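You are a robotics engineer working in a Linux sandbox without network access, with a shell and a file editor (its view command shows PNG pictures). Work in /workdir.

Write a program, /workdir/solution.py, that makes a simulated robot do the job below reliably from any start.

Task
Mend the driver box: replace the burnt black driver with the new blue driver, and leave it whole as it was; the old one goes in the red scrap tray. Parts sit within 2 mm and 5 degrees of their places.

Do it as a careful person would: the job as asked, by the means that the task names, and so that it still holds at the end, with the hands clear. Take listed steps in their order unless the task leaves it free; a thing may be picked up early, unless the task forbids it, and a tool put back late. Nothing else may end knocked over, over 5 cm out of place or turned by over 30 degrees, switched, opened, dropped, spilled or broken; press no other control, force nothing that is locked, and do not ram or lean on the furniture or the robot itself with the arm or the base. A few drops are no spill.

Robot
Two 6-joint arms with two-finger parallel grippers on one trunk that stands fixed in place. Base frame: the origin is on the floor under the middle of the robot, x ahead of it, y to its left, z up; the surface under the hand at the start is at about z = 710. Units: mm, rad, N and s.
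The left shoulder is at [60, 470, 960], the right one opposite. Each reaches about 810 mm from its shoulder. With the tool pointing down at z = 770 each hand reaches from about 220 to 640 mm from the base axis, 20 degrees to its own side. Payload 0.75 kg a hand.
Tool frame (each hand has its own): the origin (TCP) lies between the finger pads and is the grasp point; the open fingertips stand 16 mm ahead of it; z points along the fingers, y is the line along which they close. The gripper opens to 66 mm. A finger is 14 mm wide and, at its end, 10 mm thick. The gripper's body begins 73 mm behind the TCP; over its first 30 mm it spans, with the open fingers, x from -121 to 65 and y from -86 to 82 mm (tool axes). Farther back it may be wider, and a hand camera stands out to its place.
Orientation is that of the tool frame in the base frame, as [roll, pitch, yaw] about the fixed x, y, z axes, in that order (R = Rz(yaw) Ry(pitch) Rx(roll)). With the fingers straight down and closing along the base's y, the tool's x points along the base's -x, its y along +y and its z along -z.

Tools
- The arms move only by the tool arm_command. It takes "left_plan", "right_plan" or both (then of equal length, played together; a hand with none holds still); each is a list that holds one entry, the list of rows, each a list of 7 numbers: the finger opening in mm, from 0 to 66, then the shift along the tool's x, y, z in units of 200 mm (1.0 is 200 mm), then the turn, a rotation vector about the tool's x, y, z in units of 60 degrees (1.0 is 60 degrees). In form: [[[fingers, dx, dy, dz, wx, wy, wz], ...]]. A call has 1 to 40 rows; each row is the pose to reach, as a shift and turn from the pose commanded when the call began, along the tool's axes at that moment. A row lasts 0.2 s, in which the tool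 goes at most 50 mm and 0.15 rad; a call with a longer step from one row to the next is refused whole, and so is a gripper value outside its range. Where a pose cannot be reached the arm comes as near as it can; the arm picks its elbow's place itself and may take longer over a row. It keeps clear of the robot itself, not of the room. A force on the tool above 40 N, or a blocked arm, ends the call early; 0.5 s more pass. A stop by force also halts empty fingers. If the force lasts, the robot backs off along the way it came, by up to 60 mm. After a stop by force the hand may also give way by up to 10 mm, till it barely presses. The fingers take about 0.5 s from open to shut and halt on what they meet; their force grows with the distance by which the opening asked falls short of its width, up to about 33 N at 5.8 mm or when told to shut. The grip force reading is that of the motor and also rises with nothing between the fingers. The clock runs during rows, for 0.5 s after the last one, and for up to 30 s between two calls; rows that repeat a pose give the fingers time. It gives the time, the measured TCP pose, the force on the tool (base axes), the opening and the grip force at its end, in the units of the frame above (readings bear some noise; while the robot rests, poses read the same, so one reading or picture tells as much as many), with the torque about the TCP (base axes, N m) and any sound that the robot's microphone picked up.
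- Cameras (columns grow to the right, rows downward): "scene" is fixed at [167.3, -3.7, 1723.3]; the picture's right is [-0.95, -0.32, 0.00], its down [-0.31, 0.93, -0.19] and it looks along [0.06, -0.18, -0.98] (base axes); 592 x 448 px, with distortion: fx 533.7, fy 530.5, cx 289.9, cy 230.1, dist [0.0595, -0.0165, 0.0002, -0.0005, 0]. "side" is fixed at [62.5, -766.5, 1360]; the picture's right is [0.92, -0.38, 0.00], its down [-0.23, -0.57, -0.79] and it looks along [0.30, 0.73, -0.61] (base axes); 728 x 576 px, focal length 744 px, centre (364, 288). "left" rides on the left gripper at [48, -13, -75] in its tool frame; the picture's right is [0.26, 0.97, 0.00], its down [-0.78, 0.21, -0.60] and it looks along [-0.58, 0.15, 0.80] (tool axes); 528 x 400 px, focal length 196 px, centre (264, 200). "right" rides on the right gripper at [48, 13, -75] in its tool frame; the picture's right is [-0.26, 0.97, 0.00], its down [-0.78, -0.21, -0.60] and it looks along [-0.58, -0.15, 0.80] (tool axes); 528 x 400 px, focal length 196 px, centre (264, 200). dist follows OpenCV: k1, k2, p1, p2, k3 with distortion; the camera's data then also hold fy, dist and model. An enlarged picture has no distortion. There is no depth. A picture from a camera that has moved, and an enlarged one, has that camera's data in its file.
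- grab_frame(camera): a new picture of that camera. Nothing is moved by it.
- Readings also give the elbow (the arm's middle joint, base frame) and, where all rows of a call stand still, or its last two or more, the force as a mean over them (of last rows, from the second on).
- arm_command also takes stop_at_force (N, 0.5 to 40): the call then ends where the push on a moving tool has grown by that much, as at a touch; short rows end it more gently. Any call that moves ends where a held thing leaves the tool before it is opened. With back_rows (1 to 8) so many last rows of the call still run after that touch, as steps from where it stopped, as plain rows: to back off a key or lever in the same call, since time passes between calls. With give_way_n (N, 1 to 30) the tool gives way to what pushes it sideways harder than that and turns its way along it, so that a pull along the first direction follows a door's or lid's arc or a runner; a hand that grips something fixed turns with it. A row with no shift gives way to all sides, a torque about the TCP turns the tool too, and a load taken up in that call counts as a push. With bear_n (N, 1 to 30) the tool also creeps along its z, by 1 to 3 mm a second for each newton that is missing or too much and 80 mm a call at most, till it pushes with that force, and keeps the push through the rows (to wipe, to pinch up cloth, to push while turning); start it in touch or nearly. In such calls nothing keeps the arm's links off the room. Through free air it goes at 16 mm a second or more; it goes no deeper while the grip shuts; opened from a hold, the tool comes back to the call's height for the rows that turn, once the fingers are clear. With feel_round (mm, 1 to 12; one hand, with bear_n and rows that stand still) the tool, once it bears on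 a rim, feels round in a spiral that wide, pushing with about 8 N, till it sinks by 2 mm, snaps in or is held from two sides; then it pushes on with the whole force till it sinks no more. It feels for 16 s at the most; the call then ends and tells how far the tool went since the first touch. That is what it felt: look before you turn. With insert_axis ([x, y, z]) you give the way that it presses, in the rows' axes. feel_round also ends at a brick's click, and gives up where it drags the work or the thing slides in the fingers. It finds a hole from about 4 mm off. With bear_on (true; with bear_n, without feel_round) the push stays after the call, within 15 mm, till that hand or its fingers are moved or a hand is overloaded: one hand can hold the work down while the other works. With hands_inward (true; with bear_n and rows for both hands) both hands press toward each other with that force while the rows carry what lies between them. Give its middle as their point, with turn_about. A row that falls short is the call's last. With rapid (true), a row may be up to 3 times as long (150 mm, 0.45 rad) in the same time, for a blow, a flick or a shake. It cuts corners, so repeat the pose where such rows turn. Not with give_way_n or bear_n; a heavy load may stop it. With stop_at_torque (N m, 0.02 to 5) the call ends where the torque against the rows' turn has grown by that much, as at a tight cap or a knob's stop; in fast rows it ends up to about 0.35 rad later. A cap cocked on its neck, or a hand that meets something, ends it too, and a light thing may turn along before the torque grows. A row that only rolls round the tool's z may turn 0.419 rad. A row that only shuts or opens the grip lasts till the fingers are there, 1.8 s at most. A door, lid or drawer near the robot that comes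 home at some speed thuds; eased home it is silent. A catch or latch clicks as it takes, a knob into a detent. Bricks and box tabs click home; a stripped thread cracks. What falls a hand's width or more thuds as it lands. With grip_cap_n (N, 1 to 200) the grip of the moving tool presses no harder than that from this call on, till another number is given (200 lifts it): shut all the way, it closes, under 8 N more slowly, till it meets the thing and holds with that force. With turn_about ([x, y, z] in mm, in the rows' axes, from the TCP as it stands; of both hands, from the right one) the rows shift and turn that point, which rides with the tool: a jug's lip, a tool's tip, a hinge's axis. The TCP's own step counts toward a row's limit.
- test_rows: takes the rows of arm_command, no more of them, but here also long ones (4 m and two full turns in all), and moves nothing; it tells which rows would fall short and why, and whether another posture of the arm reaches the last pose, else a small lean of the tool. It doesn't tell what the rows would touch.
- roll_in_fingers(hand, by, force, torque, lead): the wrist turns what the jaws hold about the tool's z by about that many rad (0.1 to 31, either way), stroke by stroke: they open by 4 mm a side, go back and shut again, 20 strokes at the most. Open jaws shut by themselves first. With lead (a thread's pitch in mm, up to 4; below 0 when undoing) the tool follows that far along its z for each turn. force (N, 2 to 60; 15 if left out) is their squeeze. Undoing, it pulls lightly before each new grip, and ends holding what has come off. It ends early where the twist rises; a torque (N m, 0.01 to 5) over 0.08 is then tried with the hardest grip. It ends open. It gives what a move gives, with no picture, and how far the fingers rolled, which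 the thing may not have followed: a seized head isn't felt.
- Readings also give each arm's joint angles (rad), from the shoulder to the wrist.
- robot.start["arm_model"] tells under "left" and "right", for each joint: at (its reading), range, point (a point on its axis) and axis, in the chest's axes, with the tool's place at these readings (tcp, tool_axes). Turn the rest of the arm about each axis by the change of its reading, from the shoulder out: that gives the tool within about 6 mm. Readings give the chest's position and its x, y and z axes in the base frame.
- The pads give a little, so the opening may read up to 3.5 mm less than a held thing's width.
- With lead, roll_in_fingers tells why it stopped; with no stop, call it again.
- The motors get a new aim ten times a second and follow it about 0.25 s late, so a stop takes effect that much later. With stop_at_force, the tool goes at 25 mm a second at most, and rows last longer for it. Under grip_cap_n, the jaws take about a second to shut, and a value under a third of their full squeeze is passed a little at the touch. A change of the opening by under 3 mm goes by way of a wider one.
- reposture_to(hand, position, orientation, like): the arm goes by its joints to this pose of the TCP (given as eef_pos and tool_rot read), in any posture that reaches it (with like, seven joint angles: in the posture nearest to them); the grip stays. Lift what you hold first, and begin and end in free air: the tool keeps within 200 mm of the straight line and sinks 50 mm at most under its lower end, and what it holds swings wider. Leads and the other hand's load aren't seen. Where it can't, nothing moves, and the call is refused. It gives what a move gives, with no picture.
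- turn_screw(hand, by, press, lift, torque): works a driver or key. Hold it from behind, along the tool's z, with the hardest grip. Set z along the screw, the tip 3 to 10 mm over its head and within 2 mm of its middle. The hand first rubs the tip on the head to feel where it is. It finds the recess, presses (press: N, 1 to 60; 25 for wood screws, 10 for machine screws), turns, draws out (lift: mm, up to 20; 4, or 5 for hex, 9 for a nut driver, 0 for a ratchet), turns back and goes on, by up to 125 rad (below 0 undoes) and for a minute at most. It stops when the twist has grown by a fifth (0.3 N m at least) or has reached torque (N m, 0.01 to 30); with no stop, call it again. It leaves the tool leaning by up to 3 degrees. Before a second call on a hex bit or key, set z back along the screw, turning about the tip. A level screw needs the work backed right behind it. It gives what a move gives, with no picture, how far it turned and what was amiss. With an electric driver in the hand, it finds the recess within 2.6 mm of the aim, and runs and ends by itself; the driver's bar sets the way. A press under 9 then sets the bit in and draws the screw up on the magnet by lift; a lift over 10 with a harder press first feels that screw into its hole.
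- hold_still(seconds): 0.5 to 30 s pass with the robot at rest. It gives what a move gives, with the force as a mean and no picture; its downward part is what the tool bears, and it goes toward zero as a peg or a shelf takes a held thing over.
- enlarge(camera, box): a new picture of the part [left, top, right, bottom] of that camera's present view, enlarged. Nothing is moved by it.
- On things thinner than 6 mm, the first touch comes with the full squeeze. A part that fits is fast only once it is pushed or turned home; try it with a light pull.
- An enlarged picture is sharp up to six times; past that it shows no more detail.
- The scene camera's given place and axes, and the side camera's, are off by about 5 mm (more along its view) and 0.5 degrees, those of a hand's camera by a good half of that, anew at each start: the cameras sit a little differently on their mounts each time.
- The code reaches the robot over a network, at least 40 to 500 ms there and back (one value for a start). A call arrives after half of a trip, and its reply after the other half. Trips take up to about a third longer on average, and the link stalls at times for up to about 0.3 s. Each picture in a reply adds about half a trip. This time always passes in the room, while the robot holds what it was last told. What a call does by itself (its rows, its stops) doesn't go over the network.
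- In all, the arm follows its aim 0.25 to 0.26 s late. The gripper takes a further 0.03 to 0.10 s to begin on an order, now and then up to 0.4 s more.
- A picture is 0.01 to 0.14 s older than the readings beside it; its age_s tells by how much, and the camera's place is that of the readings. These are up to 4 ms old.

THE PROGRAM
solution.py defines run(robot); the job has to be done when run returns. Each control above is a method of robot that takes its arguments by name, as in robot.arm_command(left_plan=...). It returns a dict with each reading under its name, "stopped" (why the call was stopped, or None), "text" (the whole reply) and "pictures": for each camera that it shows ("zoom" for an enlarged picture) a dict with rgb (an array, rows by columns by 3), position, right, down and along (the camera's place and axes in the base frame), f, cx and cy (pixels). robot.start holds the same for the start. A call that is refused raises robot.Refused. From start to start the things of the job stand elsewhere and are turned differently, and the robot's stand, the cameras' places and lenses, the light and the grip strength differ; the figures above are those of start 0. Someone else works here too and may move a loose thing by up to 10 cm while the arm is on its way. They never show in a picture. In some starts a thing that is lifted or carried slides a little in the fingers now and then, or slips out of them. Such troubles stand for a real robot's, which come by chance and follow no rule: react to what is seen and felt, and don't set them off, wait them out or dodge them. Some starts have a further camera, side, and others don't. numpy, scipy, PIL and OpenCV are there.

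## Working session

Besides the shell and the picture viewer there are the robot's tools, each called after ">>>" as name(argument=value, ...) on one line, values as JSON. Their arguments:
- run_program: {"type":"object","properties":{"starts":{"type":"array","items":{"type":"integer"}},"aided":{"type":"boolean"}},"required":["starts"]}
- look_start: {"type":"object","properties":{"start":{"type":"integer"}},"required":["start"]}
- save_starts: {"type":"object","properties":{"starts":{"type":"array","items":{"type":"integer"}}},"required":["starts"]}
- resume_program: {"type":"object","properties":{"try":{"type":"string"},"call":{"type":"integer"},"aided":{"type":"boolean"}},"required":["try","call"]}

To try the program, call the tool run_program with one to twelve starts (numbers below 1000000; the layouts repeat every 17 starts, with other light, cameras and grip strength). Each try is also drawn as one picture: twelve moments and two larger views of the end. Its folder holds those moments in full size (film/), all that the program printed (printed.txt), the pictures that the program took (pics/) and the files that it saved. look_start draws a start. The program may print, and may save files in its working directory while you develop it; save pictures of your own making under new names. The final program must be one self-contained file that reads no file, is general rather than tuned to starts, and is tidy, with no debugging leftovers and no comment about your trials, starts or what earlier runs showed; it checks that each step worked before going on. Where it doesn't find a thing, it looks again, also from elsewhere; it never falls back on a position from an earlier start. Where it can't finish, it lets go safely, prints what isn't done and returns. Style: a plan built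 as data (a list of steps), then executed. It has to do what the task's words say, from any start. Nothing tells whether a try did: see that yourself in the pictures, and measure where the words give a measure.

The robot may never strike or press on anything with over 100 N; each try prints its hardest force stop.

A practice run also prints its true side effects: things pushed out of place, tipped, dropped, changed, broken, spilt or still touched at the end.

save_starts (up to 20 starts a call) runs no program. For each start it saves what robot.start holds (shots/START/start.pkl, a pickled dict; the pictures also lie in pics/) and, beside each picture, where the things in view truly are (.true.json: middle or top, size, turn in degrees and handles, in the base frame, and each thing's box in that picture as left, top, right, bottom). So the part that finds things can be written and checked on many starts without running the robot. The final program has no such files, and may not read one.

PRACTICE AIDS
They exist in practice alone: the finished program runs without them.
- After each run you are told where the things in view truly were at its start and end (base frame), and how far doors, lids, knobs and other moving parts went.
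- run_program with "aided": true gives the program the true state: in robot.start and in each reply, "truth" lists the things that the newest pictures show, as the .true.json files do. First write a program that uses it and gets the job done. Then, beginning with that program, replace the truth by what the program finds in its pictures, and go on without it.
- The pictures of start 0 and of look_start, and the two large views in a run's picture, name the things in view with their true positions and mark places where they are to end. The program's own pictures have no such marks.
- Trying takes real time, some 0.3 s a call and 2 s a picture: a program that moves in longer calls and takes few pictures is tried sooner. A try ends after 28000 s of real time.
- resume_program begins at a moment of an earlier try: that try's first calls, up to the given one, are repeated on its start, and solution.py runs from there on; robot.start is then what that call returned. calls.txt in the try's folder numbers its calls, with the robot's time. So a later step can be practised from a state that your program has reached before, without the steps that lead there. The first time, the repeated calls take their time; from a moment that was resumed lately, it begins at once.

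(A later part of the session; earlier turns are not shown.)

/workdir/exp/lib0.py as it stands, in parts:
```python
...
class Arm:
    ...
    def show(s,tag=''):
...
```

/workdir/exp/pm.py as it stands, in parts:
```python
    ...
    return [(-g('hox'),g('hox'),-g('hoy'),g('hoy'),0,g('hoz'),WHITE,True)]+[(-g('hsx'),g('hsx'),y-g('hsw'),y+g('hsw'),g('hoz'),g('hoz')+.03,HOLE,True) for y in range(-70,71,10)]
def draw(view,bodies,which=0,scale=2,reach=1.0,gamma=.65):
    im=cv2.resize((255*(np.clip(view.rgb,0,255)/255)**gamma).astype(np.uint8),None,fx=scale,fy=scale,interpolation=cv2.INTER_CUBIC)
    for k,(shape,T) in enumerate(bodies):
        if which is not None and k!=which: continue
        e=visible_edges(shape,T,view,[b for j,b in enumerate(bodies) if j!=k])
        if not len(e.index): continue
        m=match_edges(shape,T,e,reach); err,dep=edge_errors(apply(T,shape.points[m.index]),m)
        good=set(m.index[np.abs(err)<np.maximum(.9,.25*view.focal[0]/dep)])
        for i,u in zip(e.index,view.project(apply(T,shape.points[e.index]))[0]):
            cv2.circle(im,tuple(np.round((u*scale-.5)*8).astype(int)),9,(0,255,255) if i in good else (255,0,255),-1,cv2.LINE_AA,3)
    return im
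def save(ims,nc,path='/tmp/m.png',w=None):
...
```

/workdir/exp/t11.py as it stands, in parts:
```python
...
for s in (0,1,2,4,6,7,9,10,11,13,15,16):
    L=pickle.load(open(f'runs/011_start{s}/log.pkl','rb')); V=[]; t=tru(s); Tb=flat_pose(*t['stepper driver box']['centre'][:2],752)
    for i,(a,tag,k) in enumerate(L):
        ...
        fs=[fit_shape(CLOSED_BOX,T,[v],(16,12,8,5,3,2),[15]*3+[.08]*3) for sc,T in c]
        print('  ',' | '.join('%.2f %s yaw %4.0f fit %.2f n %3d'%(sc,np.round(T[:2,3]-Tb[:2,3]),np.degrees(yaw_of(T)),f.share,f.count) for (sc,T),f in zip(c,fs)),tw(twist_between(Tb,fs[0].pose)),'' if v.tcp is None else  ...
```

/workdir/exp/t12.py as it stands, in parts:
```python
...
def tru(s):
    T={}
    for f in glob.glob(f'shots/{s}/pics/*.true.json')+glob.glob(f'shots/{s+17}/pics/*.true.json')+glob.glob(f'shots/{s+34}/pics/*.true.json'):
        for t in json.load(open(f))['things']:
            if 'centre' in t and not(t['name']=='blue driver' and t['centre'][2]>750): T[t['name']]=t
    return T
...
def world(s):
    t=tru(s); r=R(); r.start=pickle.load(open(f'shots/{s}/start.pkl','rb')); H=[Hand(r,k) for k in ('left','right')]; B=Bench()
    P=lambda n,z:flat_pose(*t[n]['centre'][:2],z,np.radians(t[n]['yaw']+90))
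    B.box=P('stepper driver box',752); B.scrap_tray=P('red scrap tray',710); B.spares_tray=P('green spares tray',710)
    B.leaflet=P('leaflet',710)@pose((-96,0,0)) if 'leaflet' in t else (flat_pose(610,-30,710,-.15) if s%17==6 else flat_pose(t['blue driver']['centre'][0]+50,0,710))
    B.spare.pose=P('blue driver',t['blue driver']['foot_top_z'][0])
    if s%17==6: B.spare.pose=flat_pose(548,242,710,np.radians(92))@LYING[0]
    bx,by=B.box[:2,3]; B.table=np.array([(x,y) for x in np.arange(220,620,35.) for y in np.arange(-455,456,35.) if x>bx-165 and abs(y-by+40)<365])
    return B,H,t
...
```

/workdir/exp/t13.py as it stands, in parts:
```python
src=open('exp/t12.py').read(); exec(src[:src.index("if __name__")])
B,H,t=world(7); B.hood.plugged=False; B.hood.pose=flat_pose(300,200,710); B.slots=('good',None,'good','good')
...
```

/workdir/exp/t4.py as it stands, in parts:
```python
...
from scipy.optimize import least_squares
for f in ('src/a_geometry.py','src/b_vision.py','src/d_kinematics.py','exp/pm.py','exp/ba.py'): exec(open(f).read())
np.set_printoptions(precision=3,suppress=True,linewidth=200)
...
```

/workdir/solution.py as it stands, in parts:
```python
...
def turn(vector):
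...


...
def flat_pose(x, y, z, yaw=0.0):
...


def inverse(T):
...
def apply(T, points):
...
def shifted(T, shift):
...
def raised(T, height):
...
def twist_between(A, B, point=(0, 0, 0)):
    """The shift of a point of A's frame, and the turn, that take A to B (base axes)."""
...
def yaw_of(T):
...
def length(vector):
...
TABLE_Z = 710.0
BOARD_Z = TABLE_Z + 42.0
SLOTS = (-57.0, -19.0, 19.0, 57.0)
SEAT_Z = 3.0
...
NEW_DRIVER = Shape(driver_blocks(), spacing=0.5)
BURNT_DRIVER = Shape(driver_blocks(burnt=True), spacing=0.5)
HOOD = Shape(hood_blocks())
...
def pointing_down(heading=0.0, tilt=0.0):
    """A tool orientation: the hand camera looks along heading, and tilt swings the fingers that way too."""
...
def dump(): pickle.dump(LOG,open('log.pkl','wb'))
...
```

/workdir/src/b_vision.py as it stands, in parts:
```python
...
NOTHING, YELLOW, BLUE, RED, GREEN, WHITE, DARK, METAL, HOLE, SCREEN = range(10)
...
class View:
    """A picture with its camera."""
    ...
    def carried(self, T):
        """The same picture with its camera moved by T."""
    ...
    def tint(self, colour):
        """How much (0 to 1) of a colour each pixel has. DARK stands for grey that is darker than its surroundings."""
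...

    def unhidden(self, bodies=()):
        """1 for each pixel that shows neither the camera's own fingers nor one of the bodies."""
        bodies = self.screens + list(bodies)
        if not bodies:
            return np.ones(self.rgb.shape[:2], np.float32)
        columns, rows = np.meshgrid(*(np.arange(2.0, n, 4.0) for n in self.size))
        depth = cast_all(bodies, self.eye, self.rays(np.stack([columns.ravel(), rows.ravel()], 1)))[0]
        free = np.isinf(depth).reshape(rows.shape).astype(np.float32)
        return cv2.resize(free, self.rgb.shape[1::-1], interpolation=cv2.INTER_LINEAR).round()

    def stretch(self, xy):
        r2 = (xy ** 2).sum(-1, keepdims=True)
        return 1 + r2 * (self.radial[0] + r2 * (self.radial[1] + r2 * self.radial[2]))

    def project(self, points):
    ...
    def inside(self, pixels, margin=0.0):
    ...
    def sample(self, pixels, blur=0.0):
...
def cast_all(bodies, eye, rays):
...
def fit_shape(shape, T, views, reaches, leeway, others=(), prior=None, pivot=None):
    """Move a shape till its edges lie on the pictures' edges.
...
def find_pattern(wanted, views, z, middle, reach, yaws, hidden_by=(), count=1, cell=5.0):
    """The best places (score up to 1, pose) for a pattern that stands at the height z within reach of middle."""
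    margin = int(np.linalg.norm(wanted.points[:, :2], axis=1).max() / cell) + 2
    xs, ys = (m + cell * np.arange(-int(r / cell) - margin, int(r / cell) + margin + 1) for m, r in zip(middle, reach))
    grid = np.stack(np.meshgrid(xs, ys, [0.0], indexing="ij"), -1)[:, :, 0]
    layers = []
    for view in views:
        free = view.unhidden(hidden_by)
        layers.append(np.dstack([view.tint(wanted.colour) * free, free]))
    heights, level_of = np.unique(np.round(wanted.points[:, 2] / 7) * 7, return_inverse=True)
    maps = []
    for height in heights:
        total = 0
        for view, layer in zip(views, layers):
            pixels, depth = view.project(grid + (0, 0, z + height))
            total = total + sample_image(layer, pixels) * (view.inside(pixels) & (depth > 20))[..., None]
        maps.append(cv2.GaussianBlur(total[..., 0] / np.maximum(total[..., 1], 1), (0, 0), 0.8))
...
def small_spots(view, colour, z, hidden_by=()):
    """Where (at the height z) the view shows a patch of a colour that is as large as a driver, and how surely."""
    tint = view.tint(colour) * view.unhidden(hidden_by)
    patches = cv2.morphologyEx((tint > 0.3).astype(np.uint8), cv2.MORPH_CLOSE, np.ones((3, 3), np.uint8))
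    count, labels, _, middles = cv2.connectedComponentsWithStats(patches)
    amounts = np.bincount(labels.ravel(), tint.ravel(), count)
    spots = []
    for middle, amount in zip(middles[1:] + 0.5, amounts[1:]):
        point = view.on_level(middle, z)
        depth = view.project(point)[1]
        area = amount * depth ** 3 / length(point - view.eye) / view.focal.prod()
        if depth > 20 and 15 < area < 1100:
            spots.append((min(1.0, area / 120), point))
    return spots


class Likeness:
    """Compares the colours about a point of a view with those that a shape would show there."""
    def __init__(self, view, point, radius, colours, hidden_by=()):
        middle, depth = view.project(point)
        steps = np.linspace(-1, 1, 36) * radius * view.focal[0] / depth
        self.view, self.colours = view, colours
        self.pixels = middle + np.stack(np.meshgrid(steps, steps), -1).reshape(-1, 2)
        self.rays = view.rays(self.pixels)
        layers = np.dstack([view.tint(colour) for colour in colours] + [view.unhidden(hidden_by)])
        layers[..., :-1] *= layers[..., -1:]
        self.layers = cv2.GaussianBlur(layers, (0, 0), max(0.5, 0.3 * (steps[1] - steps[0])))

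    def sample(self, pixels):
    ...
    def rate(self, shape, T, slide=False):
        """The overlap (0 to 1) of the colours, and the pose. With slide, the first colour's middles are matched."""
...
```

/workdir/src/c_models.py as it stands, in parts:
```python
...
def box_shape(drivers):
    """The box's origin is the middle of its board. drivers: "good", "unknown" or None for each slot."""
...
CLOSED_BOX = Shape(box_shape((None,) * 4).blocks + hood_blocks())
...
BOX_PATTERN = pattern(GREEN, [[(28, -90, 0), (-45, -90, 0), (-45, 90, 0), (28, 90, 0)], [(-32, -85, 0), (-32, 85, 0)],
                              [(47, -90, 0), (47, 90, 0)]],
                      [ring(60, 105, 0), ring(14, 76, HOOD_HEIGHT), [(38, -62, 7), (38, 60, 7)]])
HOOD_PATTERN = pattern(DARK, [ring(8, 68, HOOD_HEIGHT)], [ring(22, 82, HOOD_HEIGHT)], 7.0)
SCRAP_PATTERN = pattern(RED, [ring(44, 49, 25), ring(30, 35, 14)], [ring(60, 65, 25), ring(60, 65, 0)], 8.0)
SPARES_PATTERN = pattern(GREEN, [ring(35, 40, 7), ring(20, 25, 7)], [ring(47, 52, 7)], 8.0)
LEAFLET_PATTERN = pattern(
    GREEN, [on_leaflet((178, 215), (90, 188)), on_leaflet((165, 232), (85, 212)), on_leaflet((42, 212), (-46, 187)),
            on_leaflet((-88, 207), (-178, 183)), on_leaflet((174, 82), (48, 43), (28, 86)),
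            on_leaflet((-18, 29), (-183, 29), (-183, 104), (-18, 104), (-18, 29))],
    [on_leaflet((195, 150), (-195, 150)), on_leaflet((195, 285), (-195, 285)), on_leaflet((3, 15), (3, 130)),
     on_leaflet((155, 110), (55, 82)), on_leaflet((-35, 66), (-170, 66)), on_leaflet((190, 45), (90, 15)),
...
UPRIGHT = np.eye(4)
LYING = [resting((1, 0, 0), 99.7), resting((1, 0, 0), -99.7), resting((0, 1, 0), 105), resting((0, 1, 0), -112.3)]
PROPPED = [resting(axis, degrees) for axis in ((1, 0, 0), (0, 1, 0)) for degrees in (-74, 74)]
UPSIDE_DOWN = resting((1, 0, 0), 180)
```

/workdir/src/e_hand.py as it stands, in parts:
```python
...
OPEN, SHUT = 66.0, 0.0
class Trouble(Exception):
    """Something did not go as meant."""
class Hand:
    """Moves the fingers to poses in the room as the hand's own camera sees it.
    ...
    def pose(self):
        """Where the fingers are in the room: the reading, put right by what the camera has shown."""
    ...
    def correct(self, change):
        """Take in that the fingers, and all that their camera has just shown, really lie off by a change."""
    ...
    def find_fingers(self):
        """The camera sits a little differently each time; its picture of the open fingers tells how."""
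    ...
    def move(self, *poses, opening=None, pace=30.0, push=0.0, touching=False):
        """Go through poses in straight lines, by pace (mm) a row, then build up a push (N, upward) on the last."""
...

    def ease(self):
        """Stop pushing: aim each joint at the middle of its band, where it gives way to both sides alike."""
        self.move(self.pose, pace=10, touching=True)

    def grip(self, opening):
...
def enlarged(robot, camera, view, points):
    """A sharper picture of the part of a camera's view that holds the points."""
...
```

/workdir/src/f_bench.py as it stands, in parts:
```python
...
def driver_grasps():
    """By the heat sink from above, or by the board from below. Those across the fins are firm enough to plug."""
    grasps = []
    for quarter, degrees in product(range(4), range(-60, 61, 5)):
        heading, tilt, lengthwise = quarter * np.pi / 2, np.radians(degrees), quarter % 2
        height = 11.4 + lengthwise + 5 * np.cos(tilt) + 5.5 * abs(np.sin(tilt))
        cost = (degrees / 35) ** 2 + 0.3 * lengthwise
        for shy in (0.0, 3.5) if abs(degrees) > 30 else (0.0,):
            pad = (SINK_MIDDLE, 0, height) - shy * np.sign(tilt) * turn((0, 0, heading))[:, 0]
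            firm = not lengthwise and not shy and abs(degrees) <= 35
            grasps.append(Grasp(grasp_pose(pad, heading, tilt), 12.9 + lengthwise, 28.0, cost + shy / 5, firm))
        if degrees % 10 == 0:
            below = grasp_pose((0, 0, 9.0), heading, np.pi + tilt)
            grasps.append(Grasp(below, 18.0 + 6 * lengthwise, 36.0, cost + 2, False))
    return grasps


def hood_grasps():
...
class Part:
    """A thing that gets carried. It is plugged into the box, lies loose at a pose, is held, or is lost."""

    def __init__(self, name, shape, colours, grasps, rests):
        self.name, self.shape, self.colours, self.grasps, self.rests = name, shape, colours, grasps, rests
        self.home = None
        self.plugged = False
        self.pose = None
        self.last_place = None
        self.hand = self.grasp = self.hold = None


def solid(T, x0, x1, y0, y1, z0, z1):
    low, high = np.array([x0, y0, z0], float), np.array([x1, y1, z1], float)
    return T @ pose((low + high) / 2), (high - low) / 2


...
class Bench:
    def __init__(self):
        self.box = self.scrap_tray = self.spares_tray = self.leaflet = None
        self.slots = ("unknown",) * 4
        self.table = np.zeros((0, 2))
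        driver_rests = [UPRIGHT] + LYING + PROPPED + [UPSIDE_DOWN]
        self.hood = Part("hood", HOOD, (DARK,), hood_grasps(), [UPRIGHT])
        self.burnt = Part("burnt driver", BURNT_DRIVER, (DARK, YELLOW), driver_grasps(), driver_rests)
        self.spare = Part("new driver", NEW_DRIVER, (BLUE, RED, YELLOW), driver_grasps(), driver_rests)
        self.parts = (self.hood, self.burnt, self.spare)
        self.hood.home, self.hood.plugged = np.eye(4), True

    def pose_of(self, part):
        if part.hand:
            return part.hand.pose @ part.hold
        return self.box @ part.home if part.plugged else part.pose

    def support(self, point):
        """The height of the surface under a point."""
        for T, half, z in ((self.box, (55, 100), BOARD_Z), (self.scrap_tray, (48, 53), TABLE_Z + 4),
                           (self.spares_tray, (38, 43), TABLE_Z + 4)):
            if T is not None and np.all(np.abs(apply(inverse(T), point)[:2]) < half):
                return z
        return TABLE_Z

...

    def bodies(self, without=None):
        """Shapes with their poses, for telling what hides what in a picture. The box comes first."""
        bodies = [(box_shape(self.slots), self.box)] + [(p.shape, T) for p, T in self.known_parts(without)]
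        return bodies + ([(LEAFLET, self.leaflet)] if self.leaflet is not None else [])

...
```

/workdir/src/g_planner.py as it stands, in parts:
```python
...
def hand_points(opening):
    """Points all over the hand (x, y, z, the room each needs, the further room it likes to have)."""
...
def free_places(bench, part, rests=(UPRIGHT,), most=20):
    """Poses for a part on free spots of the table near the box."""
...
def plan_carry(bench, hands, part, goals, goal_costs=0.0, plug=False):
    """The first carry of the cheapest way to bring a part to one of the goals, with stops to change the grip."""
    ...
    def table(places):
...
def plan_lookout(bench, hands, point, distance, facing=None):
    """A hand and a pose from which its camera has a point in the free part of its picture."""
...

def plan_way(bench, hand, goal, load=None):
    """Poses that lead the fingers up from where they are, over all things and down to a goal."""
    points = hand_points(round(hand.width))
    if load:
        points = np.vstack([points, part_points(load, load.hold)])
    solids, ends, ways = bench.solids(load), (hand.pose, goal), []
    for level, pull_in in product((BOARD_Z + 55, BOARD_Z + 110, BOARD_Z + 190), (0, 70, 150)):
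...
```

```bash
cd /workdir; ls exp runs; cat exp/e8.py; cat runs/008_start7/printed.txt | tail -70
```

```text
exp:
F.pkl
M.pkl
P.pkl
ba.py
dev.py
e1.py
e2.py
e3.py
e4.py
e5.py
e6.py
e7.py
ld.py
lib0.py
old_chain.py
ortho.py
pm.py
t1.py
t10.py
t11.py
t12.py
t13.py
t2.py
t3.py
t4.py
t5.py
t6.py
t7.py
t8.py
t9.py

runs:
003_start7
004_start0
004_start23
004_start4
004_start6
005_start7
006_start7
007_start14
008_start7
009_start14
010_start14
011_start0
011_start1
011_start10
011_start11
011_start13
011_start15
011_start16
011_start2
011_start4
011_start6
011_start7
011_start9
up off [-1.12 -1.49 12.60 | -0.08  1.27  0.23] share 0.87 0.90 box [399.58 -64.56] hold [-6.94 -1.07 27.92 |  0.47 -2.23  0.27] F [-4.2, -5.1, 0.7] 
--- aim 0 0
hover off [ 0.76  1.24 10.07 |  0.19  0.21 -0.28] share 0.87 0.87 box [399.4 -64.3] hold [-6.84 -0.95 28.18 |  0.37 -2.06  0.17] F [1.4, 0.7, 2.0] 
hover off [ 0.52  0.48 11.00 |  0.33 -0.28  0.09] share 0.88 0.90 box [399.6  -64.64] hold [-6.84 -1.07 27.99 |  0.26 -2.03  0.11] F [5.5, 5.4, -2.6] 
hover off [-0.08  0.06  9.36 |  0.16 -0.38 -0.14] share 0.87 0.88 box [399.34 -64.55] hold [-7.23 -1.22 28.11 |  0.31 -2.44  0.18] F [-3.9, -4.5, -0.2] 
play [[ -2.49 -21.7  -12.7    2.98  13.25   0.09]
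 [  3.26  21.29   6.34   3.7    5.13   3.63]]
down off [ 1.41 -0.20  5.01 |  0.00 -0.13 -0.12] share 0.88 0.88 box [399.59 -64.13] hold [-7.21 -0.90 28.11 |  0.51 -2.54  0.17] F [-7.5, -9.6, 6.3] 
push6 off [ 0.31 -0.12 -0.49 | -0.09  0.58  0.01] share 0.88 0.89 box [399.39 -64.36] hold [-6.84 -1.34 27.90 |  0.56 -2.51  0.31] F [-5.4, -6.2, 22.3] heard: snap
push14 off [ 0.09 -0.16 -0.69 | -0.01  0.22 -0.05] share 0.86 0.90 box [399.47 -64.21] hold [-7.02 -0.99 27.68 |  0.63 -2.10  0.30] F [-1.8, -1.9, 20.8] 
[([399.0, -87.0, 767.0], 1, -91.0), ([400.0, -68.0, 736.0], 0, -91.0)]
relax off [ 0.18 -0.14 -0.52 |  0.14 -0.00  0.00] share 0.87 0.91 box [399.44 -64.31] hold [-6.95 -1.04 27.67 |  0.63 -2.51  0.26] F [-1.1, -0.1, 3.3] 
pull4 off [ 0.18 -0.14  0.86 |  0.10 -0.06  0.04] share 0.87 0.86 box [399.54 -64.6 ] hold [-7.07 -1.16 27.34 |  0.52 -2.64  0.34] F [-2.0, -1.6, -9.1] 
pull8 off [ 8.64  8.85 25.61 |  1.86 -2.56  0.04] share 0.79 0.94 box [399.96 -64.74] hold [-7.27 -0.93 27.90 |  0.58 -2.96  0.24] F [2.0, 2.0, -2.0] heard: pop
up off [ 0.37 -1.23 11.40 |  0.32  1.46  0.27] share 0.87 0.89 box [399.35 -64.44] hold [-6.71 -1.08 28.26 |  0.48 -1.96  0.10] F [0.0, -0.4, 0.7] 
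--- aim 0 1.0
hover off [ 0.53  1.03  9.05 | -0.13 -0.08 -0.17] share 0.87 0.87 box [399.33 -64.29] hold [-6.91 -0.87 27.99 |  0.32 -2.07  0.06] F [1.7, 3.3, -0.6] 
hover off [-0.23 -0.18  6.32 | -0.09 -0.23 -0.21] share 0.87 0.87 box [399.37 -64.4 ] hold [-7.22 -1.04 28.06 |  0.40 -2.31  0.11] F [4.2, 3.3, 0.3] 
hover off [-1.09 -0.16  6.61 | -0.05 -0.31  0.14] share 0.88 0.86 box [399.41 -64.43] hold [-7.14 -0.91 28.06 |  0.48 -2.73  0.09] F [-0.6, -1.7, -1.8] 
play [[ -4.2  -19.88  -6.78   3.3    7.8   -0.43]
 [  2.38  21.04   7.77   1.86   6.96   1.99]]
down off [ 1.37 -0.13  5.70 | -0.28  0.92  0.15] share 0.89 0.90 box [399.56 -64.39] hold [-7.01 -1.33 28.22 |  0.64 -1.80  0.04] F [-4.8, -6.6, 1.9] 
push6 off [-0.12 -0.13 -0.41 |  0.04  0.31  0.12] share 0.87 0.93 box [399.24 -64.19] hold [-6.75 -1.11 27.93 |  0.71 -1.69  0.22] F [-1.3, -2.9, 9.3] heard: snap
push14 off [ 0.06 -0.13 -0.83 |  0.17 -0.23 -0.03] share 0.85 0.94 box [399.4  -63.96] hold [-6.75 -1.02 27.69 |  0.71 -1.75  0.23] F [1.6, 1.3, 31.0] 
[([399.0, -87.0, 767.0], 1, -91.0), ([400.0, -68.0, 736.0], 0, -91.0)]
relax off [ 0.17 -0.13 -0.29 |  0.12 -0.57 -0.10] share 0.85 0.89 box [399.29 -64.24] hold [-6.67 -1.18 27.72 |  0.69 -2.14  0.33] F [0.8, 1.2, 3.9] 
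pull4 off [ 0.25 -0.23  2.09 |  0.08 -0.69  0.05] share 0.88 0.86 box [399.32 -64.45] hold [-7.00 -1.02 27.90 |  0.57 -2.48  0.10] F [-2.0, 0.0, -9.5] 
pull8 off [ 8.85  8.60 28.64 |  2.07 -3.53 -0.01] share 0.79 1.00 box [399.92 -64.45] hold [-7.37 -1.10 27.87 |  0.62 -3.14  0.14] F [0.1, 0.6, -3.8] heard: pop
up off [ 0.30  2.85 15.74 | -0.03  1.17 -0.02] share 0.86 0.86 box [399.54 -64.56] hold [-7.02 -0.95 28.15 |  0.28 -1.89  0.04] F [-3.9, -4.5, 0.9] 
--- aim 1.5 0
hover off [ 1.11 -0.49  8.44 |  0.62  0.39  0.23] share 0.87 0.88 box [399.95 -64.23] hold [-7.35 -1.09 27.96 |  0.30 -1.78  0.00] F [5.5, 4.9, -1.8] 
hover off [ 3.58 -0.14  7.82 | -0.48 -0.02  0.10] share 0.85 0.89 box [399.3  -64.17] hold [-6.92 -0.67 28.32 |  0.27 -1.75 -0.04] F [-4.5, -4.9, 1.0] 
hover off [ 1.63  0.53  8.74 |  0.13  0.24 -0.10] share 0.87 0.89 box [399.52 -64.37] hold [-6.68 -0.88 28.24 |  0.30 -1.50  0.01] F [5.1, 5.3, -3.2] 
play [[ -3.74 -14.61 -19.77   3.52  13.89  -0.75]
 [  2.8   19.73   6.09   1.87   5.47   2.58]]
down off [ 2.48  0.90  5.63 |  0.13 -0.83 -0.06] share 0.85 0.86 box [399.46 -64.21] hold [-6.73 -0.88 27.83 |  0.35 -2.33  0.02] F [0.5, 0.6, 2.3] 
push6 off [ 3.08  0.56  3.20 |  0.13 -0.13  0.30] share 0.89 0.86 box [399.66 -64.13] hold [-7.09 -0.90 28.23 |  0.45 -2.57 -0.11] F [-1.0, -2.3, 19.8] 
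push14 off [ 3.90  0.45 -0.10 | -0.34 -0.30  0.54] share 0.86 0.85 box [399.43 -63.95] hold [-7.00 -0.99 27.78 |  0.62 -3.02 -0.35] F [-5.4, -5.1, 34.6] 
[([403.0, -86.0, 767.0], 1, -90.0), ([400.0, -68.0, 736.0], 0, -91.0)]
relax off [ 4.01  0.48  0.49 | -0.26 -0.59  0.87] share 0.86 0.87 box [399.62 -64.13] hold [-7.10 -1.07 27.67 |  0.59 -3.35 -0.43] F [3.4, 2.5, -0.6] 
pull4 off [ 3.85  0.44  1.37 | -0.26 -0.91  1.04] share 0.87 0.86 box [399.54 -64.36] hold [-7.22 -1.04 27.20 |  0.59 -3.68 -0.39] F [1.7, 2.1, -9.1] 
pull8 off [ 3.65  0.42  3.81 | -0.20 -0.19  1.30] share 0.86 0.85 box [399.34 -64.5 ] hold [-7.03 -1.17 27.43 |  0.39 -2.84 -0.27] F [0.0, -0.3, -13.3] 
pull12 off [15.29 14.03 40.86 |  3.08 -4.01  1.39] share 0.77 1.00 box [399.21 -64.47] hold [-7.28 -1.17 27.56 |  0.35 -4.12 -0.19] F [-0.2, -0.9, -2.9] 
up off [ 0.24 -0.61 14.34 | -0.18  0.41  0.08] share 0.88 0.86 box [399.2  -64.39] hold [-7.19 -1.20 28.72 |  0.35 -3.54 -0.21] F [0.0, 0.7, 0.5] 
--- aim 0 -2
hover off [ 0.75 -0.99 10.39 |  0.14  1.33  0.16] share 0.87 0.88 box [399.28 -64.41] hold [-6.98 -1.03 28.25 |  0.31 -1.94 -0.19] F [3.3, 2.3, -0.3] 
hover off [-1.00 -2.02  7.20 |  0.25  0.23  0.13] share 0.88 0.89 box [399.39 -64.4 ] hold [-6.96 -1.05 28.14 |  0.23 -2.03 -0.07] F [5.0, 5.0, -2.6] 
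hover off [-0.61 -1.84  8.98 | -0.13 -0.12  0.18] share 0.87 0.89 box [399.18 -64.36] hold [-7.14 -0.68 28.32 |  0.31 -2.15 -0.22] F [-2.2, -2.8, -0.6] 
play [[ -4.05 -15.35 -18.08   5.16  13.71  -6.87]
 [  2.61  19.99   6.48   1.69   5.58   2.9 ]]
down off [ 1.04 -0.21  6.44 |  0.37 -0.20 -0.24] share 0.89 0.92 box [399.07 -64.31] hold [-6.71 -0.73 28.12 |  0.27 -1.99 -0.24] F [-0.2, -0.4, 2.1] 
push6 off [ 0.53 -0.17 -0.56 | -0.36 -0.15 -0.22] share 0.87 0.89 box [399.25 -64.25] hold [-6.87 -1.01 27.87 |  0.54 -2.41 -0.03] F [-7.5, -7.0, 18.2] heard: snap
push14 off [ 0.12 -0.15 -0.78 |  0.12  0.12 -0.15] share 0.87 0.93 box [399.29 -64.27] hold [-6.82 -1.01 27.95 |  0.50 -2.18 -0.00] F [1.6, 2.1, 29.6] 
[([399.0, -87.0, 767.0], 1, -91.0), ([400.0, -68.0, 736.0], 0, -91.0)]
relax off [ 0.23 -0.17 -0.52 | -0.14 -0.58 -0.32] share 0.89 0.89 box [399.26 -64.43] hold [-6.88 -1.09 27.81 |  0.55 -2.59 -0.07] F [1.3, 1.0, 4.5] 
pull4 off [ 0.03 -0.19  0.75 | -0.24 -0.09 -0.55] share 0.86 0.90 box [399.32 -64.46] hold [-6.90 -0.81 27.56 |  0.60 -2.11  0.03] F [3.5, 3.8, -9.9] 
pull8 off [ 8.09  7.73 25.08 |  1.60 -2.63 -0.90] share 0.80 0.96 box [399.71 -64.57] hold [-7.38 -0.82 27.91 |  0.60 -2.52  0.00] F [-0.7, -0.8, -2.0] heard: pop
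up off [-0.89 -2.75 12.04 |  0.16  0.27 -0.35] share 0.84 0.89 box [399.39 -64.43] hold [-6.15 -1.80 28.87 |  0.48 -1.98 -0.21] F [-0.8, -0.1, 0.8] 
Traceback (most recent call last):
  File "solution.py", line 649, in run
    finally: dump()
             ~~~~^^
  File "solution.py", line 642, in dump
    def dump(): pickle.dump(LOG,open('log.pkl','wb'))
                ~~~~~~~~~~~^^^^^^^^^^^^^^^^^^^^^^^^^^
_pickle.PicklingError: Can't pickle <class '<run_path>.View'>: import of module '<run_path>' failedcat: exp/e8.py: No such file or directory
```

```bash
cd /workdir; cat exp/e11.py; ls runs/011_start7 runs/011_start7/pics; tail -30 runs/011_start7/printed.txt
```

```text
runs/011_start7:
calls.txt
film
film.png
log.pkl
pics
printed.txt
solution.py

runs/011_start7/pics:
000_left.json
000_left.png
000_right.json
000_right.png
000_scene.json
000_scene.png
000_side.json
000_side.png
003_left.json
003_left.png
004_zoom.json
004_zoom.png
005_right.json
005_right.png
006_zoom.json
006_zoom.png
010_left.json
010_left.png
011_right.json
011_right.png
012_scene.json
012_scene.pngcat: exp/e11.py: No such file or directory
```

```bash
cd /workdir; cat exp/e4.py | head -120; echo ------; cat exp/e7.py
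```

```text
def run(robot):
    robot=Spy(robot)
    try: go(robot)
    finally: dump()
def go(robot):
    A=Hand(robot,'right'); A.opening=0
    print('fingers',A.find_fingers(),tw(twist_between(np.eye(4),A.fingers)))
    box=Shape(box_blocks(('good',None,'good','good')))
    Tb=flat_pose(400,-68,752); 
    A.move(raised(A.pose,5))
    Td=A.pose@pose((0,0,25.5),DOWN)@pose((-1,0,0))
    v=A.look()
    f=fit_shape(box,Tb,[v],(12,8,5,3,2),[10]*3+[.08]*3,[A.screen(),(BURNT_DRIVER,Td)]); Tb=A.level_by(f.pose,752); print(f.share,tw(A.bias))
    hold=[inverse(A.pose)@A.pose@pose((0,0,25.5),DOWN)@pose((-1,0,0))]
    state=dict(Tb=Tb)
    def measure(tag,first=False):
        Tb=state['Tb']; Td=A.pose@hold[0]
        v=A.look(); z=A.look_closer(v,apply(Tb,[(-20,-45,0),(-20,10,0),(10,-19,30)]))
        f=fit_shape(box,Tb,[v,z],(4,2,1.2,.6),[3]*3+[.02]*3,[A.screen(),(BURNT_DRIVER,Td)])
        g=fit_shape(BURNT_DRIVER,Td,[z],(4,2,1.2,.6,.4) if first else (1.5,.8,.5),[2,.7,2,.02,.05,.02],[A.screen(),(box,f.pose)])
        hold[0]=inverse(A.pose)@g.pose
        note(tag,views=[v,z],Tb=f.pose,Td=g.pose,H=A.pose,w=A.width)
        Tb=state['Tb']=A.level_by(f.pose,752)
        seat=Tb@pose((0,-19,3)); e=twist_between(np.eye(4),inverse(seat)@A.pose@hold[0])
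        print(tag,'off',tw(e),'share %.2f %.2f'%(f.share,g.share),'box',Tb[:2,3],'hold',tw(twist_between(pose((0,0,0),DOWN),hold[0])),'F',robot.read['right_ft_force'],A.heard)
        return seat,e
    seat,e=measure('first',True)
    for dx,dy in ((0,0),(0,0),(0,1.0),(1.5,0),(0,-2)):
        print('--- aim',dx,dy)
        for i in range(3):
            A.move(seat@pose((dx,dy,8.5))@inverse(hold[0]),pace=5)
            seat,e=measure('hover')
            if np.hypot(e[0]-dx,e[1]-dy)<.4: break
        print('play',A.play.T*1e3)
        A.move(seat@pose((dx,dy,3))@inverse(hold[0]),pace=2,free=False); seat,e=measure('down')
        A.move(seat@pose((e[0],e[1],0))@inverse(hold[0]),pace=2,free=False,push=-6); seat,e=measure('push6')
        A.move(seat@pose((e[0],e[1],min(e[2]-1,0)))@inverse(hold[0]),pace=2,free=False,push=-14); seat,e=measure('push14')
        print([(t['centre'],t['tilt'],t['yaw']) for t in thing(robot,'burnt black driver')+thing(robot,'stepper driver box')])
        A.grip(0); seat,e=measure('relax')
        for F in (4,8,12,16):
            A.move(raised(A.pose,1),pace=2,free=False,push=F if e[2]<4 else 1); seat,e=measure('pull%d'%F)
            if e[2]>5: break
        A.move(seat@pose((0,0,14))@inverse(hold[0]),pace=5); seat,e=measure('up')
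------
def run(robot):
    robot=Spy(robot)
    try: go(robot)
    finally: dump()
def go(robot):
    H={s:Hand(robot,s) for s in ('left','right')}
    r=np.radians
    for (x,y,z,yaw,tilt) in ((300,180,1040,15,10),(300,340,1020,50,25)):
        for s,sg in (('left',1),('right',-1)):
            H[s].move(pose((x,sg*y,z),pointing_down(-sg*r(yaw),r(tilt))),pace=35,rest=2)
        for s in H:
            v=H[s].look(); note('look',side=s,reading=H[s].reading,w=H[s].width,truth=robot.truth)
            if y==180: H[s].look_closer(v,[(x,y,730) for x in (300,550) for y in (-200,200)]); note('zoom',side=s)
    robot.grab_frame(camera='scene'); note('scene',truth=robot.truth)
```

```bash
cd /workdir; df -h . | tail -1; head -c 1500 runs/011_start7/calls.txt; echo; python - <<'E'
import pickle
L=pickle.load(open('runs/011_start7/log.pkl','rb'))
for a,b,c in L[:4]:
    print(a, {k:(v if k not in('pictures','arm_model','truth') else '...') for k,v in c.items()})
E
grep -h -i "heard\|stopped" runs/*/printed.txt | sed 's/.*heard/heard/' | sort | uniq -c | head
```

```text
/dev/vda        252G  2.1G   80G   3% /
1 2.0 s arm_command
2 3.7 s arm_command
3 3.9 s grab_frame
4 4.1 s enlarge
5 4.3 s grab_frame
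6 4.6 s enlarge
7 6.9 s arm_command
8 9.2 s arm_command
9 9.3 s grab_frame
10 9.6 s grab_frame
11 9.8 s grab_frame

start {'stopped': None, 'text': 'time_s: 0.0\nleft_eef_pos: [407.6, 91.1, 959.7]\nleft_tool_rot: [3.131, -0.009, 3.14]\nleft_ft_force: [0.6, 0.4, -0.2]\nleft_wrist_torque: [-0.01, 0.01, 0.0]\nleft_grip_width: 66.1\nleft_grip_force: 0.1\nleft_joint angles: [0.829, 0.595, 0.0, 1.028, 0.0, 1.532, 0.826]\nleft_elbow: [206.7, 311.2, 1175.5]\nright_eef_pos: [345.3, -235.5, 982.4]\nright_tool_rot: [-3.136, -0.007, -3.142]\nright_ft_force: [0.0, -0.3, 0.9]\nright_wrist_torque: [0.02, 0.02, -0.01]\nright_grip_width: 66.1\nright_grip_force: 0.0\nright_joint angles: [0.688, 0.068, 0.0, 1.747, 0.002, 1.335, 0.686]\nright_elbow: [121.7, -417.3, 1255.7]\nchest position: [0.2, 0.2, 960.1]\nchest axes: [[1.0, -0.0002, 0.0], [0.0002, 1.0, 0.0], [0.0, 0.0, 1.0]]', 'time_s': 0.0, 'left_eef_pos': [407.6, 91.1, 959.7], 'left_tool_rot': [3.131, -0.009, 3.14], 'left_ft_force': [0.6, 0.4, -0.2], 'left_wrist_torque': [-0.01, 0.01, 0.0], 'left_grip_width': 66.1, 'left_grip_force': 0.1, 'left_joint angles': [0.829, 0.595, 0.0, 1.028, 0.0, 1.532, 0.826], 'left_elbow': [206.7, 311.2, 1175.5], 'right_eef_pos': [345.3, -235.5, 982.4], 'right_tool_rot': [-3.136, -0.007, -3.142], 'right_ft_force': [0.0, -0.3, 0.9], 'right_wrist_torque': [0.02, 0.02, -0.01], 'right_grip_width': 66.1, 'right_grip_force': 0.0, 'right_joint angles': [0.688, 0.068, 0.0, 1.747, 0.002, 1.335, 0.686], 'right_elbow': [121.7, -417.3, 1255.7], 'chest position': [0.2, 0.2, 960.1], 'chest axes': [[1.0, -0.0002, 0.0], [0.0002, 1.0, 0.0], [0.0, 0.0, 1.0]], 'truth': '...', 'pictures': '...', 'arm_model': '...'}
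arm_command {'stopped': None, 'text': "time_s: 2.0\nleft_eef_pos: [302.3, 176.1, 1040.3]\nleft_tool_rot: [-3.136, 0.183, 2.882]\nleft_ft_force: [3.9, -4.9, 2.1]\nleft_mean force: [3.26, -4.27, 2.43]\nleft_wrist_torque: [0.1, 0.11, -0.03]\nleft_grip_width: 66.1\nleft_grip_force: 0.0\nleft_joint angles: [0.939, -0.024, 0.0, 1.677, -0.113, 1.344, 0.695]\nleft_elbow: [90.8, 429.4, 1260.9]\nright_eef_pos: [345.2, -235.4, 982.3]\nright_tool_rot: [-3.138, -0.009, -3.142]\nright_ft_force: [0.5, 0.4, -0.4]\nright_mean force: [0.39, 0.54, 0.31]\nright_wrist_torque: [-0.1, 0.02, 0.02]\nright_grip_width: 66.1\nright_grip_force: 0.0\nright_joint angles: [0.688, 0.068, 0.0, 1.749, 0.002, 1.333, 0.686]\nright_elbow: [121.7, -417.3, 1255.7]\nleft joints allow a turn about the tool's z of: [3.665, -2.269]\nchest position: [0.2, 0.2, 960.1]\nchest axes: [[1.0, 0.0, 0.0], [0.0, 1.0, 0.0], [0.0, 0.0, 1.0]]", 'time_s': 2.0, 'left_eef_pos': [302.3, 176.1, 1040.3], 'left_tool_rot': [-3.136, 0.183, 2.882], 'left_ft_force': [3.9, -4.9, 2.1], 'left_mean force': [3.26, -4.27, 2.43], 'left_wrist_torque': [0.1, 0.11, -0.03], 'left_grip_width': 66.1, 'left_grip_force': 0.0, 'left_joint angles': [0.939, -0.024, 0.0, 1.677, -0.113, 1.344, 0.695], 'left_elbow': [90.8, 429.4, 1260.9], 'right_eef_pos': [345.2, -235.4, 982.3], 'right_tool_rot': [-3.138, -0.009, -3.142], 'right_ft_force': [0.5, 0.4, -0.4], 'right_mean force': [0.39, 0.54, 0.31], 'right_wrist_torque': [-0.1, 0.02, 0.02], 'right_grip_width': 66.1, 'right_grip_force': 0.0, 'right_joint angles': [0.688, 0.068, 0.0, 1.749, 0.002, 1.333, 0.686], 'right_elbow': [121.7, -417.3, 1255.7], "left joints allow a turn about the tool's z of": [3.665, -2.269], 'chest position': [0.2, 0.2, 960.1], 'chest axes': [[1.0, 0.0, 0.0], [0.0, 1.0, 0.0], [0.0, 0.0,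 1.0]], 'truth': '...', 'pictures': '...'}
arm_command {'stopped': None, 'text': "time_s: 3.7\nleft_eef_pos: [301.9, 176.3, 1040.3]\nleft_tool_rot: [-3.136, 0.185, 2.88]\nleft_ft_force: [3.1, -4.7, 1.7]\nleft_mean force: [3.35, -4.44, 1.51]\nleft_wrist_torque: [0.05, 0.11, 0.02]\nleft_grip_width: 66.1\nleft_grip_force: 0.1\nleft_joint angles: [0.941, -0.026, 0.0, 1.681, -0.115, 1.342, 0.695]\nleft_elbow: [88.7, 427.5, 1264.3]\nright_eef_pos: [301.9, -181.8, 1038.7]\nright_tool_rot: [-3.138, 0.173, -2.875]\nright_ft_force: [0.6, -0.7, -3.0]\nright_mean force: [0.3, 0.39, -2.6]\nright_wrist_torque: [0.15, -0.06, 0.0]\nright_grip_width: 66.1\nright_grip_force: 0.0\nright_joint angles: [0.93, -0.031, 0.0, 1.689, -0.11, 1.351, 0.679]\nright_elbow: [89.2, -431.4, 1261.8]\nright joints allow a turn about the tool's z of: [2.269, -3.665]\nchest position: [0.2, 0.2, 960.1]\nchest axes: [[1.0, 0.0, 0.0], [0.0, 1.0, 0.0], [0.0, 0.0, 1.0]]", 'time_s': 3.7, 'left_eef_pos': [301.9, 176.3, 1040.3], 'left_tool_rot': [-3.136, 0.185, 2.88], 'left_ft_force': [3.1, -4.7, 1.7], 'left_mean force': [3.35, -4.44, 1.51], 'left_wrist_torque': [0.05, 0.11, 0.02], 'left_grip_width': 66.1, 'left_grip_force': 0.1, 'left_joint angles': [0.941, -0.026, 0.0, 1.681, -0.115, 1.342, 0.695], 'left_elbow': [88.7, 427.5, 1264.3], 'right_eef_pos': [301.9, -181.8, 1038.7], 'right_tool_rot': [-3.138, 0.173, -2.875], 'right_ft_force': [0.6, -0.7, -3.0], 'right_mean force': [0.3, 0.39, -2.6], 'right_wrist_torque': [0.15, -0.06, 0.0], 'right_grip_width': 66.1, 'right_grip_force': 0.0, 'right_joint angles': [0.93, -0.031, 0.0, 1.689, -0.11, 1.351, 0.679], 'right_elbow': [89.2, -431.4, 1261.8], "right joints allow a turn about the tool's z of": [2.269, -3.665], 'chest position': [0.2, 0.2, 960.1], 'chest axes': [[1.0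, 0.0, 0.0], [0.0, 1.0, 0.0], [0.0, 0.0, 1.0]], 'truth': '...', 'pictures': '...'}
grab_frame {'stopped': None, 'text': 'taken', 'taken': '', 'truth': '...', 'pictures': '...'}
      1 ['stopped', 'text', 'time_s', 'left_eef_pos', 'left_tool_rot', 'left_ft_force', 'left_wrist_torque', 'left_grip_width', 'left_grip_force', 'left_joint angles', 'left_elbow', 'right_eef_pos', 'right_tool_rot', 'right_ft_force', 'right_wrist_torque', 'right_grip_width', 'right_grip_force', 'right_joint angles', 'right_elbow', "left joints allow a turn about the tool's z of", 'chest position', 'chest axes', 'truth', 'pictures'] []
      1 down t 65.1 p [401.  -81.6 779.8] p-pc [ 2.6 -2.3 13.3] dR [-0.09 -0.34 -0.21] F [0.2 0.1 3.5] w 29.9 gf 0.1 stopped in row 6 (right hand): the force on the tool changed by as much as was asked; the commanded pose now lies on the row's line, as far along as the tool got 
      3 heard: pop
      2 heard: pop']
      3 heard: snap
      1 set t 37.7 p [ 459.7 -386.9  739. ] p-pc [-0.3  3.1 19. ] dR [ 0.52  0.09 -0.07] F [-0.1  0.   1.3] w 47.5 gf 32.7 stopped in row 8 (right hand): the force on the tool changed by as much as was asked; the commanded pose now lies on the row's line, as far along as the tool got 
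```

```bash
cd /workdir; python - <<'E'
import re
p='src/b_vision.py'; s=open(p).read()
old=s[s.index("    def unhidden("):s.index("    def stretch(")]
new='''    def unhidden(self, bodies=(), above=-np.inf):
        """1 for each pixel that shows neither the camera's own fingers nor what the bodies have above a height."""
        columns, rows = np.meshgrid(*(np.arange(2.0, n, 4.0) for n in self.size))
        rays = self.rays(np.stack([columns.ravel(), rows.ravel()], 1))
        free = np.ones(len(rays), np.float32)
        for group, lowest in ((self.screens, -np.inf), (list(bodies), above)):
            if group:
                depth = cast_all(group, self.eye, rays)[0]
                free[np.isfinite(depth) & (self.eye[2] + np.minimum(depth, 1e5) * rays[:, 2] > lowest)] = 0
        return cv2.resize(free.reshape(rows.shape), self.rgb.shape[1::-1], interpolation=cv2.INTER_LINEAR).round()

'''
s=s.replace(old,new)
s=s.replace("        free = view.unhidden(hidden_by)\n","        free = view.unhidden(hidden_by, z + wanted.points[:, 2].max())\n")
s=s.replace("    tint = view.tint(colour) * view.unhidden(hidden_by)\n","    tint = view.tint(colour) * view.unhidden(hidden_by, z + 2)\n")
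s=s.replace("[view.unhidden(hidden_by)])","[view.unhidden(hidden_by, point[2] + 2)])")
open(p,'w').write(s)

p='src/f_bench.py'; s=open(p).read()
s=s.replace("12.9 + lengthwise, 28.0,","12.9 + lengthwise, 24.0,")
open(p,'w').write(s)
E
cat > src/h_looking.py <<'E'
# ---------------------------------------------------------------- finding the things

ALL_ROUND = np.radians(np.arange(-180, 180, 6))
WHOLE_BENCH = (460, 0), (290, 430)
HALF_TURN = flat_pose(0, 0, 0, np.pi)


class FixedCamera:
    def __init__(self, robot, name):
        self.robot, self.name = robot, name
        self.view = View(robot.start["pictures"][name])

    def look(self, points=None):
        if points is None:
            return View(self.robot.grab_frame(camera=self.name)["pictures"][self.name])
        return View(enlarged(self.robot, self.name, self.view, points))


def around(point, radius):
    return point + radius * np.vstack([np.eye(3), -np.eye(3)])


def on_level(T, z):
    return flat_pose(*T[:2, 3], z, yaw_of(T))


def level_by(hand, seen, true):
    """Set a hand's height and lean right by a thing whose own are known. Gives the thing's pose."""
    change = true @ inverse(seen)
    slide = (hand.pose - change @ hand.pose)[:3, 3] * (1, 1, 0)
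    hand.correct(shifted(change, slide))
    return shifted(true, slide)


def merit(fit):
    """The edge points that agree with the picture, less those that don't."""
    return fit.count * (2 - 1 / max(fit.share, 0.1))


def fit_slotted(shape, T, views, reaches, leeway, others=(), pivot=None):
    """fit_shape for the hood, whose slots are easily taken for their neighbours."""
    best = fit_shape(shape, T, views, reaches, leeway, others, T, pivot)
    for step in (10, 10, -10, -10):
        other = fit_shape(shape, best.pose @ pose((0, step, 0)), views, reaches[-3:], leeway, others, T, pivot)
        best = max(best, other, key=merit)
    return best


def fit_box(bench, view, T, reaches, pivot=None):
    closed = bench.hood.plugged
    others = bench.bodies(bench.hood if closed else None)[1:]
    fitting, shape = (fit_slotted, CLOSED_BOX) if closed else (fit_shape, box_shape(bench.slots))
    leeway = [12] * 3 + [0.06] * 3 if pivot is not None else [12, 12, 2, 0.01, 0.01, 0.08]
    return fitting(shape, T, [view], reaches, leeway, others, pivot=pivot)


def find_box(bench, view, middle, reach, pivot=None):
    """Search a region for the box; None if it isn't there. A box that is known is taken to have turned little."""
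    yaws = ALL_ROUND if bench.box is None else yaw_of(bench.box) + ALL_ROUND[np.abs(ALL_ROUND) < 1.2]
    rough = find_pattern(BOX_PATTERN, [view], BOARD_Z, middle, reach, yaws, bench.held(), 3, 6.0)
    reaches = (16, 12, 8, 5, 3, 2) + ((1,) if pivot is not None else ())
    best = max((fit_box(bench, view, T, reaches, pivot) for score, T in rough), key=merit)
    return best if best.share > 0.6 and best.count > 40 else None


def see_box(bench, hand, view, reaches=(8, 5, 3, 2, 1, 0.6)):
    """Find the box from a hand, and set right whichever of the two is off. Gives the view as corrected."""
    fingers = hand.pose
    fit = fit_box(bench, view, bench.box, reaches, fingers[:3, 3])
    if fit.share < 0.7 or fit.count < 60:
        view = hand.look()
        fit = find_box(bench, view, bench.box[:2, 3], (140, 140), fingers[:3, 3])
        if fit is None:
            raise Trouble("the box is not where it was")
    change = bench.box @ inverse(fit.pose)
    off = twist_between(fingers, change @ fingers)
    if length(off[:2]) < 25 and abs(off[5]) < 0.14:
        hand.correct(change)
    else:
        bench.box = level_by(hand, fit.pose, on_level(fit.pose, BOARD_Z))
    return view.carried(hand.pose @ inverse(fingers))


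def find_flat(bench, wanted, views, middle, reach, least, without=None, yaws=ALL_ROUND):
    """Where on the table a pattern is; None if it is nowhere in the region."""
    score, T = find_pattern(wanted, views, TABLE_Z, middle, reach, yaws, bench.bodies(without))[0]
    return T if score > least else None


def bare_table(bench, view):
    """Spots near the box at which the view shows the plain table, which is what most of its surroundings show."""
    steps = np.arange(-350, 351, 35.0)
    spots = np.array([bench.box[:2, 3] + step for step in product(steps, steps)])
    spots = spots[spots[:, 0] > 215]
    angles = np.radians(range(0, 360, 45))
    ring_points = np.vstack([(0, 0), 30 * np.stack([np.cos(angles), np.sin(angles)], 1)])
    pixels = view.project(np.dstack([spots[:, None] + ring_points, np.full((len(spots), 9), TABLE_Z)]))[0]
    colours = np.log(view.sample(pixels, 1.0) + 10)
    shown = view.inside(pixels).all(1)
    near = shown & (np.linalg.norm(spots - bench.box[:2, 3], axis=1) < 230)
    bright = colours[near].reshape(-1, 3)
    excess = colours - np.median(bright[bright.mean(1) > np.median(bright.mean(1))], axis=0)
    light = excess.mean(-1)
    alike = (light > -0.5) & (np.abs(excess - light[..., None]).max(-1) < 0.075)
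    return spots[shown & alike.all(1)]


def driver_spots(bench, part, view):
    """Points at which a view may show a loose driver, on the table or on the box, with how sure each is."""
    return [(sure, point) for z in (TABLE_Z, BOARD_Z)
            for sure, point in small_spots(view, part.colours[0], z + 14, bench.bodies(part))
            if abs(bench.support(point) - z) < 10 and 150 < point[0] < 760 and abs(point[1]) < 520]


def fit_driver(bench, part, view, point, guesses, leeway, slide=False):
    """The best of the fits that begin at the likeliest guesses; None if even that one is poor."""
    others = bench.bodies(part)
    likeness = Likeness(view, point, 22, part.colours, others)
    rated = sorted((likeness.rate(part.shape, T, slide) for T in guesses), key=lambda entry: -entry[0])
    fits = [fit_shape(part.shape, T, [view], (3, 2, 1.2, 0.8, 0.5), leeway, others) for _, T in rated[:4]]
    quality, best = max(((likeness.rate(part.shape, f.pose)[0] + f.share, f) for f in fits), key=lambda e: e[0])
    return best.pose if quality > 1.1 and best.count > 15 else None


def driver_at(bench, part, view, point):
    """The pose of a driver that lies loose at a point of a close view; None if there is none."""
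    leeway = (6, 6, 4, 0.06, 0.06, 0.2)
    if part.pose is not None:
        same = shifted(part.pose, (point - apply(part.pose, part.shape.middle)) * (1, 1, 0))
        found = fit_driver(bench, part, view, point, [same], leeway, True)
        if found is not None:
            return found
    z = bench.support(point)
    guesses = [flat_pose(*point[:2], z, yaw) @ rest for yaw in np.radians(range(0, 360, 15)) for rest in part.rests]
    return fit_driver(bench, part, view, point, guesses, leeway, True)


def find_driver(bench, part, camera, near, reach):
    """Look closely at a point, then at each likely spot within reach of it."""

    def nearest_spots(view, point, within):
        spots = [(length(spot - point) / reach - sure, k, spot) for k, (sure, spot) in
                 enumerate(driver_spots(bench, part, view)) if length((spot - point)[:2]) < within]
        return [spot for *_, spot in sorted(spots)]

    def look_closely(point):
        view = camera.look(around(point, 42))
        for spot in nearest_spots(view, point, 42)[:2]:
            found = driver_at(bench, part, view, spot)
            if found is not None:
                return found

    found = look_closely(near) if part.pose is not None else None
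    for spot in nearest_spots(camera.look(), near, reach)[:5] if found is None else ():
        found = look_closely(spot)
        if found is not None:
            break
    return found


def find_hood(bench, camera, near, reach):
    """The pose of the hood where it stands on the table; of its two likenesses the one nearer to the last."""
    view, hood = camera.look(), bench.hood
    others, leeway = bench.bodies(hood), (12, 12, 6, 0.05, 0.05, 0.08)
    fits = [fit_slotted(HOOD, hood.pose, [view], (8, 5, 3, 2, 1), leeway, others)] if hood.pose is not None else []
    if not fits or fits[0].share < 0.75 or fits[0].count < 150:
        rough = find_pattern(HOOD_PATTERN, [view], TABLE_Z, near[:2], (reach, reach), ALL_ROUND[:30], others, 3)
        fits += [fit_slotted(HOOD, T, [view], (12, 8, 5, 3, 2, 1), leeway, others) for _, T in rough]
    best = max(fits, key=merit)
    if best.share < 0.6 or best.count < 40:
        return None
    return best.pose if best.pose[:3, 0] @ hood.last_pose[:3, 0] > 0 else best.pose @ HALF_TURN


def find_loose(bench, part, camera, reach):
    """Look for a loose part within reach of where it last was, and note its pose. Tells whether it is there."""
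    near = apply(part.last_pose, part.shape.middle)
    if part is bench.hood:
        seen = find_hood(bench, camera, near, reach)
    else:
        seen = find_driver(bench, part, camera, near, reach)
    if seen is None:
        return False
    rest = max(part.rests, key=lambda rest: rest[2, :3] @ seen[2, :3])
    resting_pose = on_level(seen @ inverse(rest), bench.support(apply(seen, part.shape.middle))) @ rest
    if resting_pose[2, :3] @ seen[2, :3] > np.cos(0.16) and abs(resting_pose[2, 3] - seen[2, 3]) < 12:
        seen = level_by(camera, seen, resting_pose) if isinstance(camera, Hand) else resting_pose
    part.pose = part.last_pose = seen
    return True


def see_hold(bench, part, view):
    """Measure how a part sits in the fingers, between which it may have slid and swung."""
    fingers = part.hand.pose
    T, others = fingers @ part.hold, bench.bodies(part)
    if part is bench.hood:
        leeway = (3, 3, 4, 0.05, 0.05, 0.03)
        fits = [fit_slotted(HOOD, T, [view], (4, 2, 1, 0.6), leeway, others)]
        if fits[0].share < 0.75:
            fits += [fit_slotted(HOOD, fingers @ pose((0, 0, sunk), turn((0, swung, 0))) @ part.hold, [view],
                                 (8, 5, 3, 2, 1, 0.6), leeway, others) for sunk in (0, 6) for swung in (-0.15, 0, 0.15)]
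        best = max(fits, key=merit)
        seen = best.pose if best.share > 0.55 and best.count > 60 else None
    else:
        point, leeway = apply(T, part.shape.middle), (2, 2, 2, 0.05, 0.05, 0.05)
        seen = fit_driver(bench, part, view, point, [T], leeway)
        if seen is None:
            slips = product((-4, -2, 0, 2, 4), (-3, 0, 3, 6, 9), np.radians(range(-36, 37, 9)))
            guesses = [fingers @ pose((x, 0, z + 11), turn((0, swung, 0))) @ pose((0, 0, -11)) @ part.hold
                       for x, z, swung in slips]
            seen = fit_driver(bench, part, view, point, guesses, leeway)
    if seen is None:
        raise Trouble(f"the {part.name} sits badly in the fingers")
    part.hold = inverse(fingers) @ seen


def see_slots(bench, hand):
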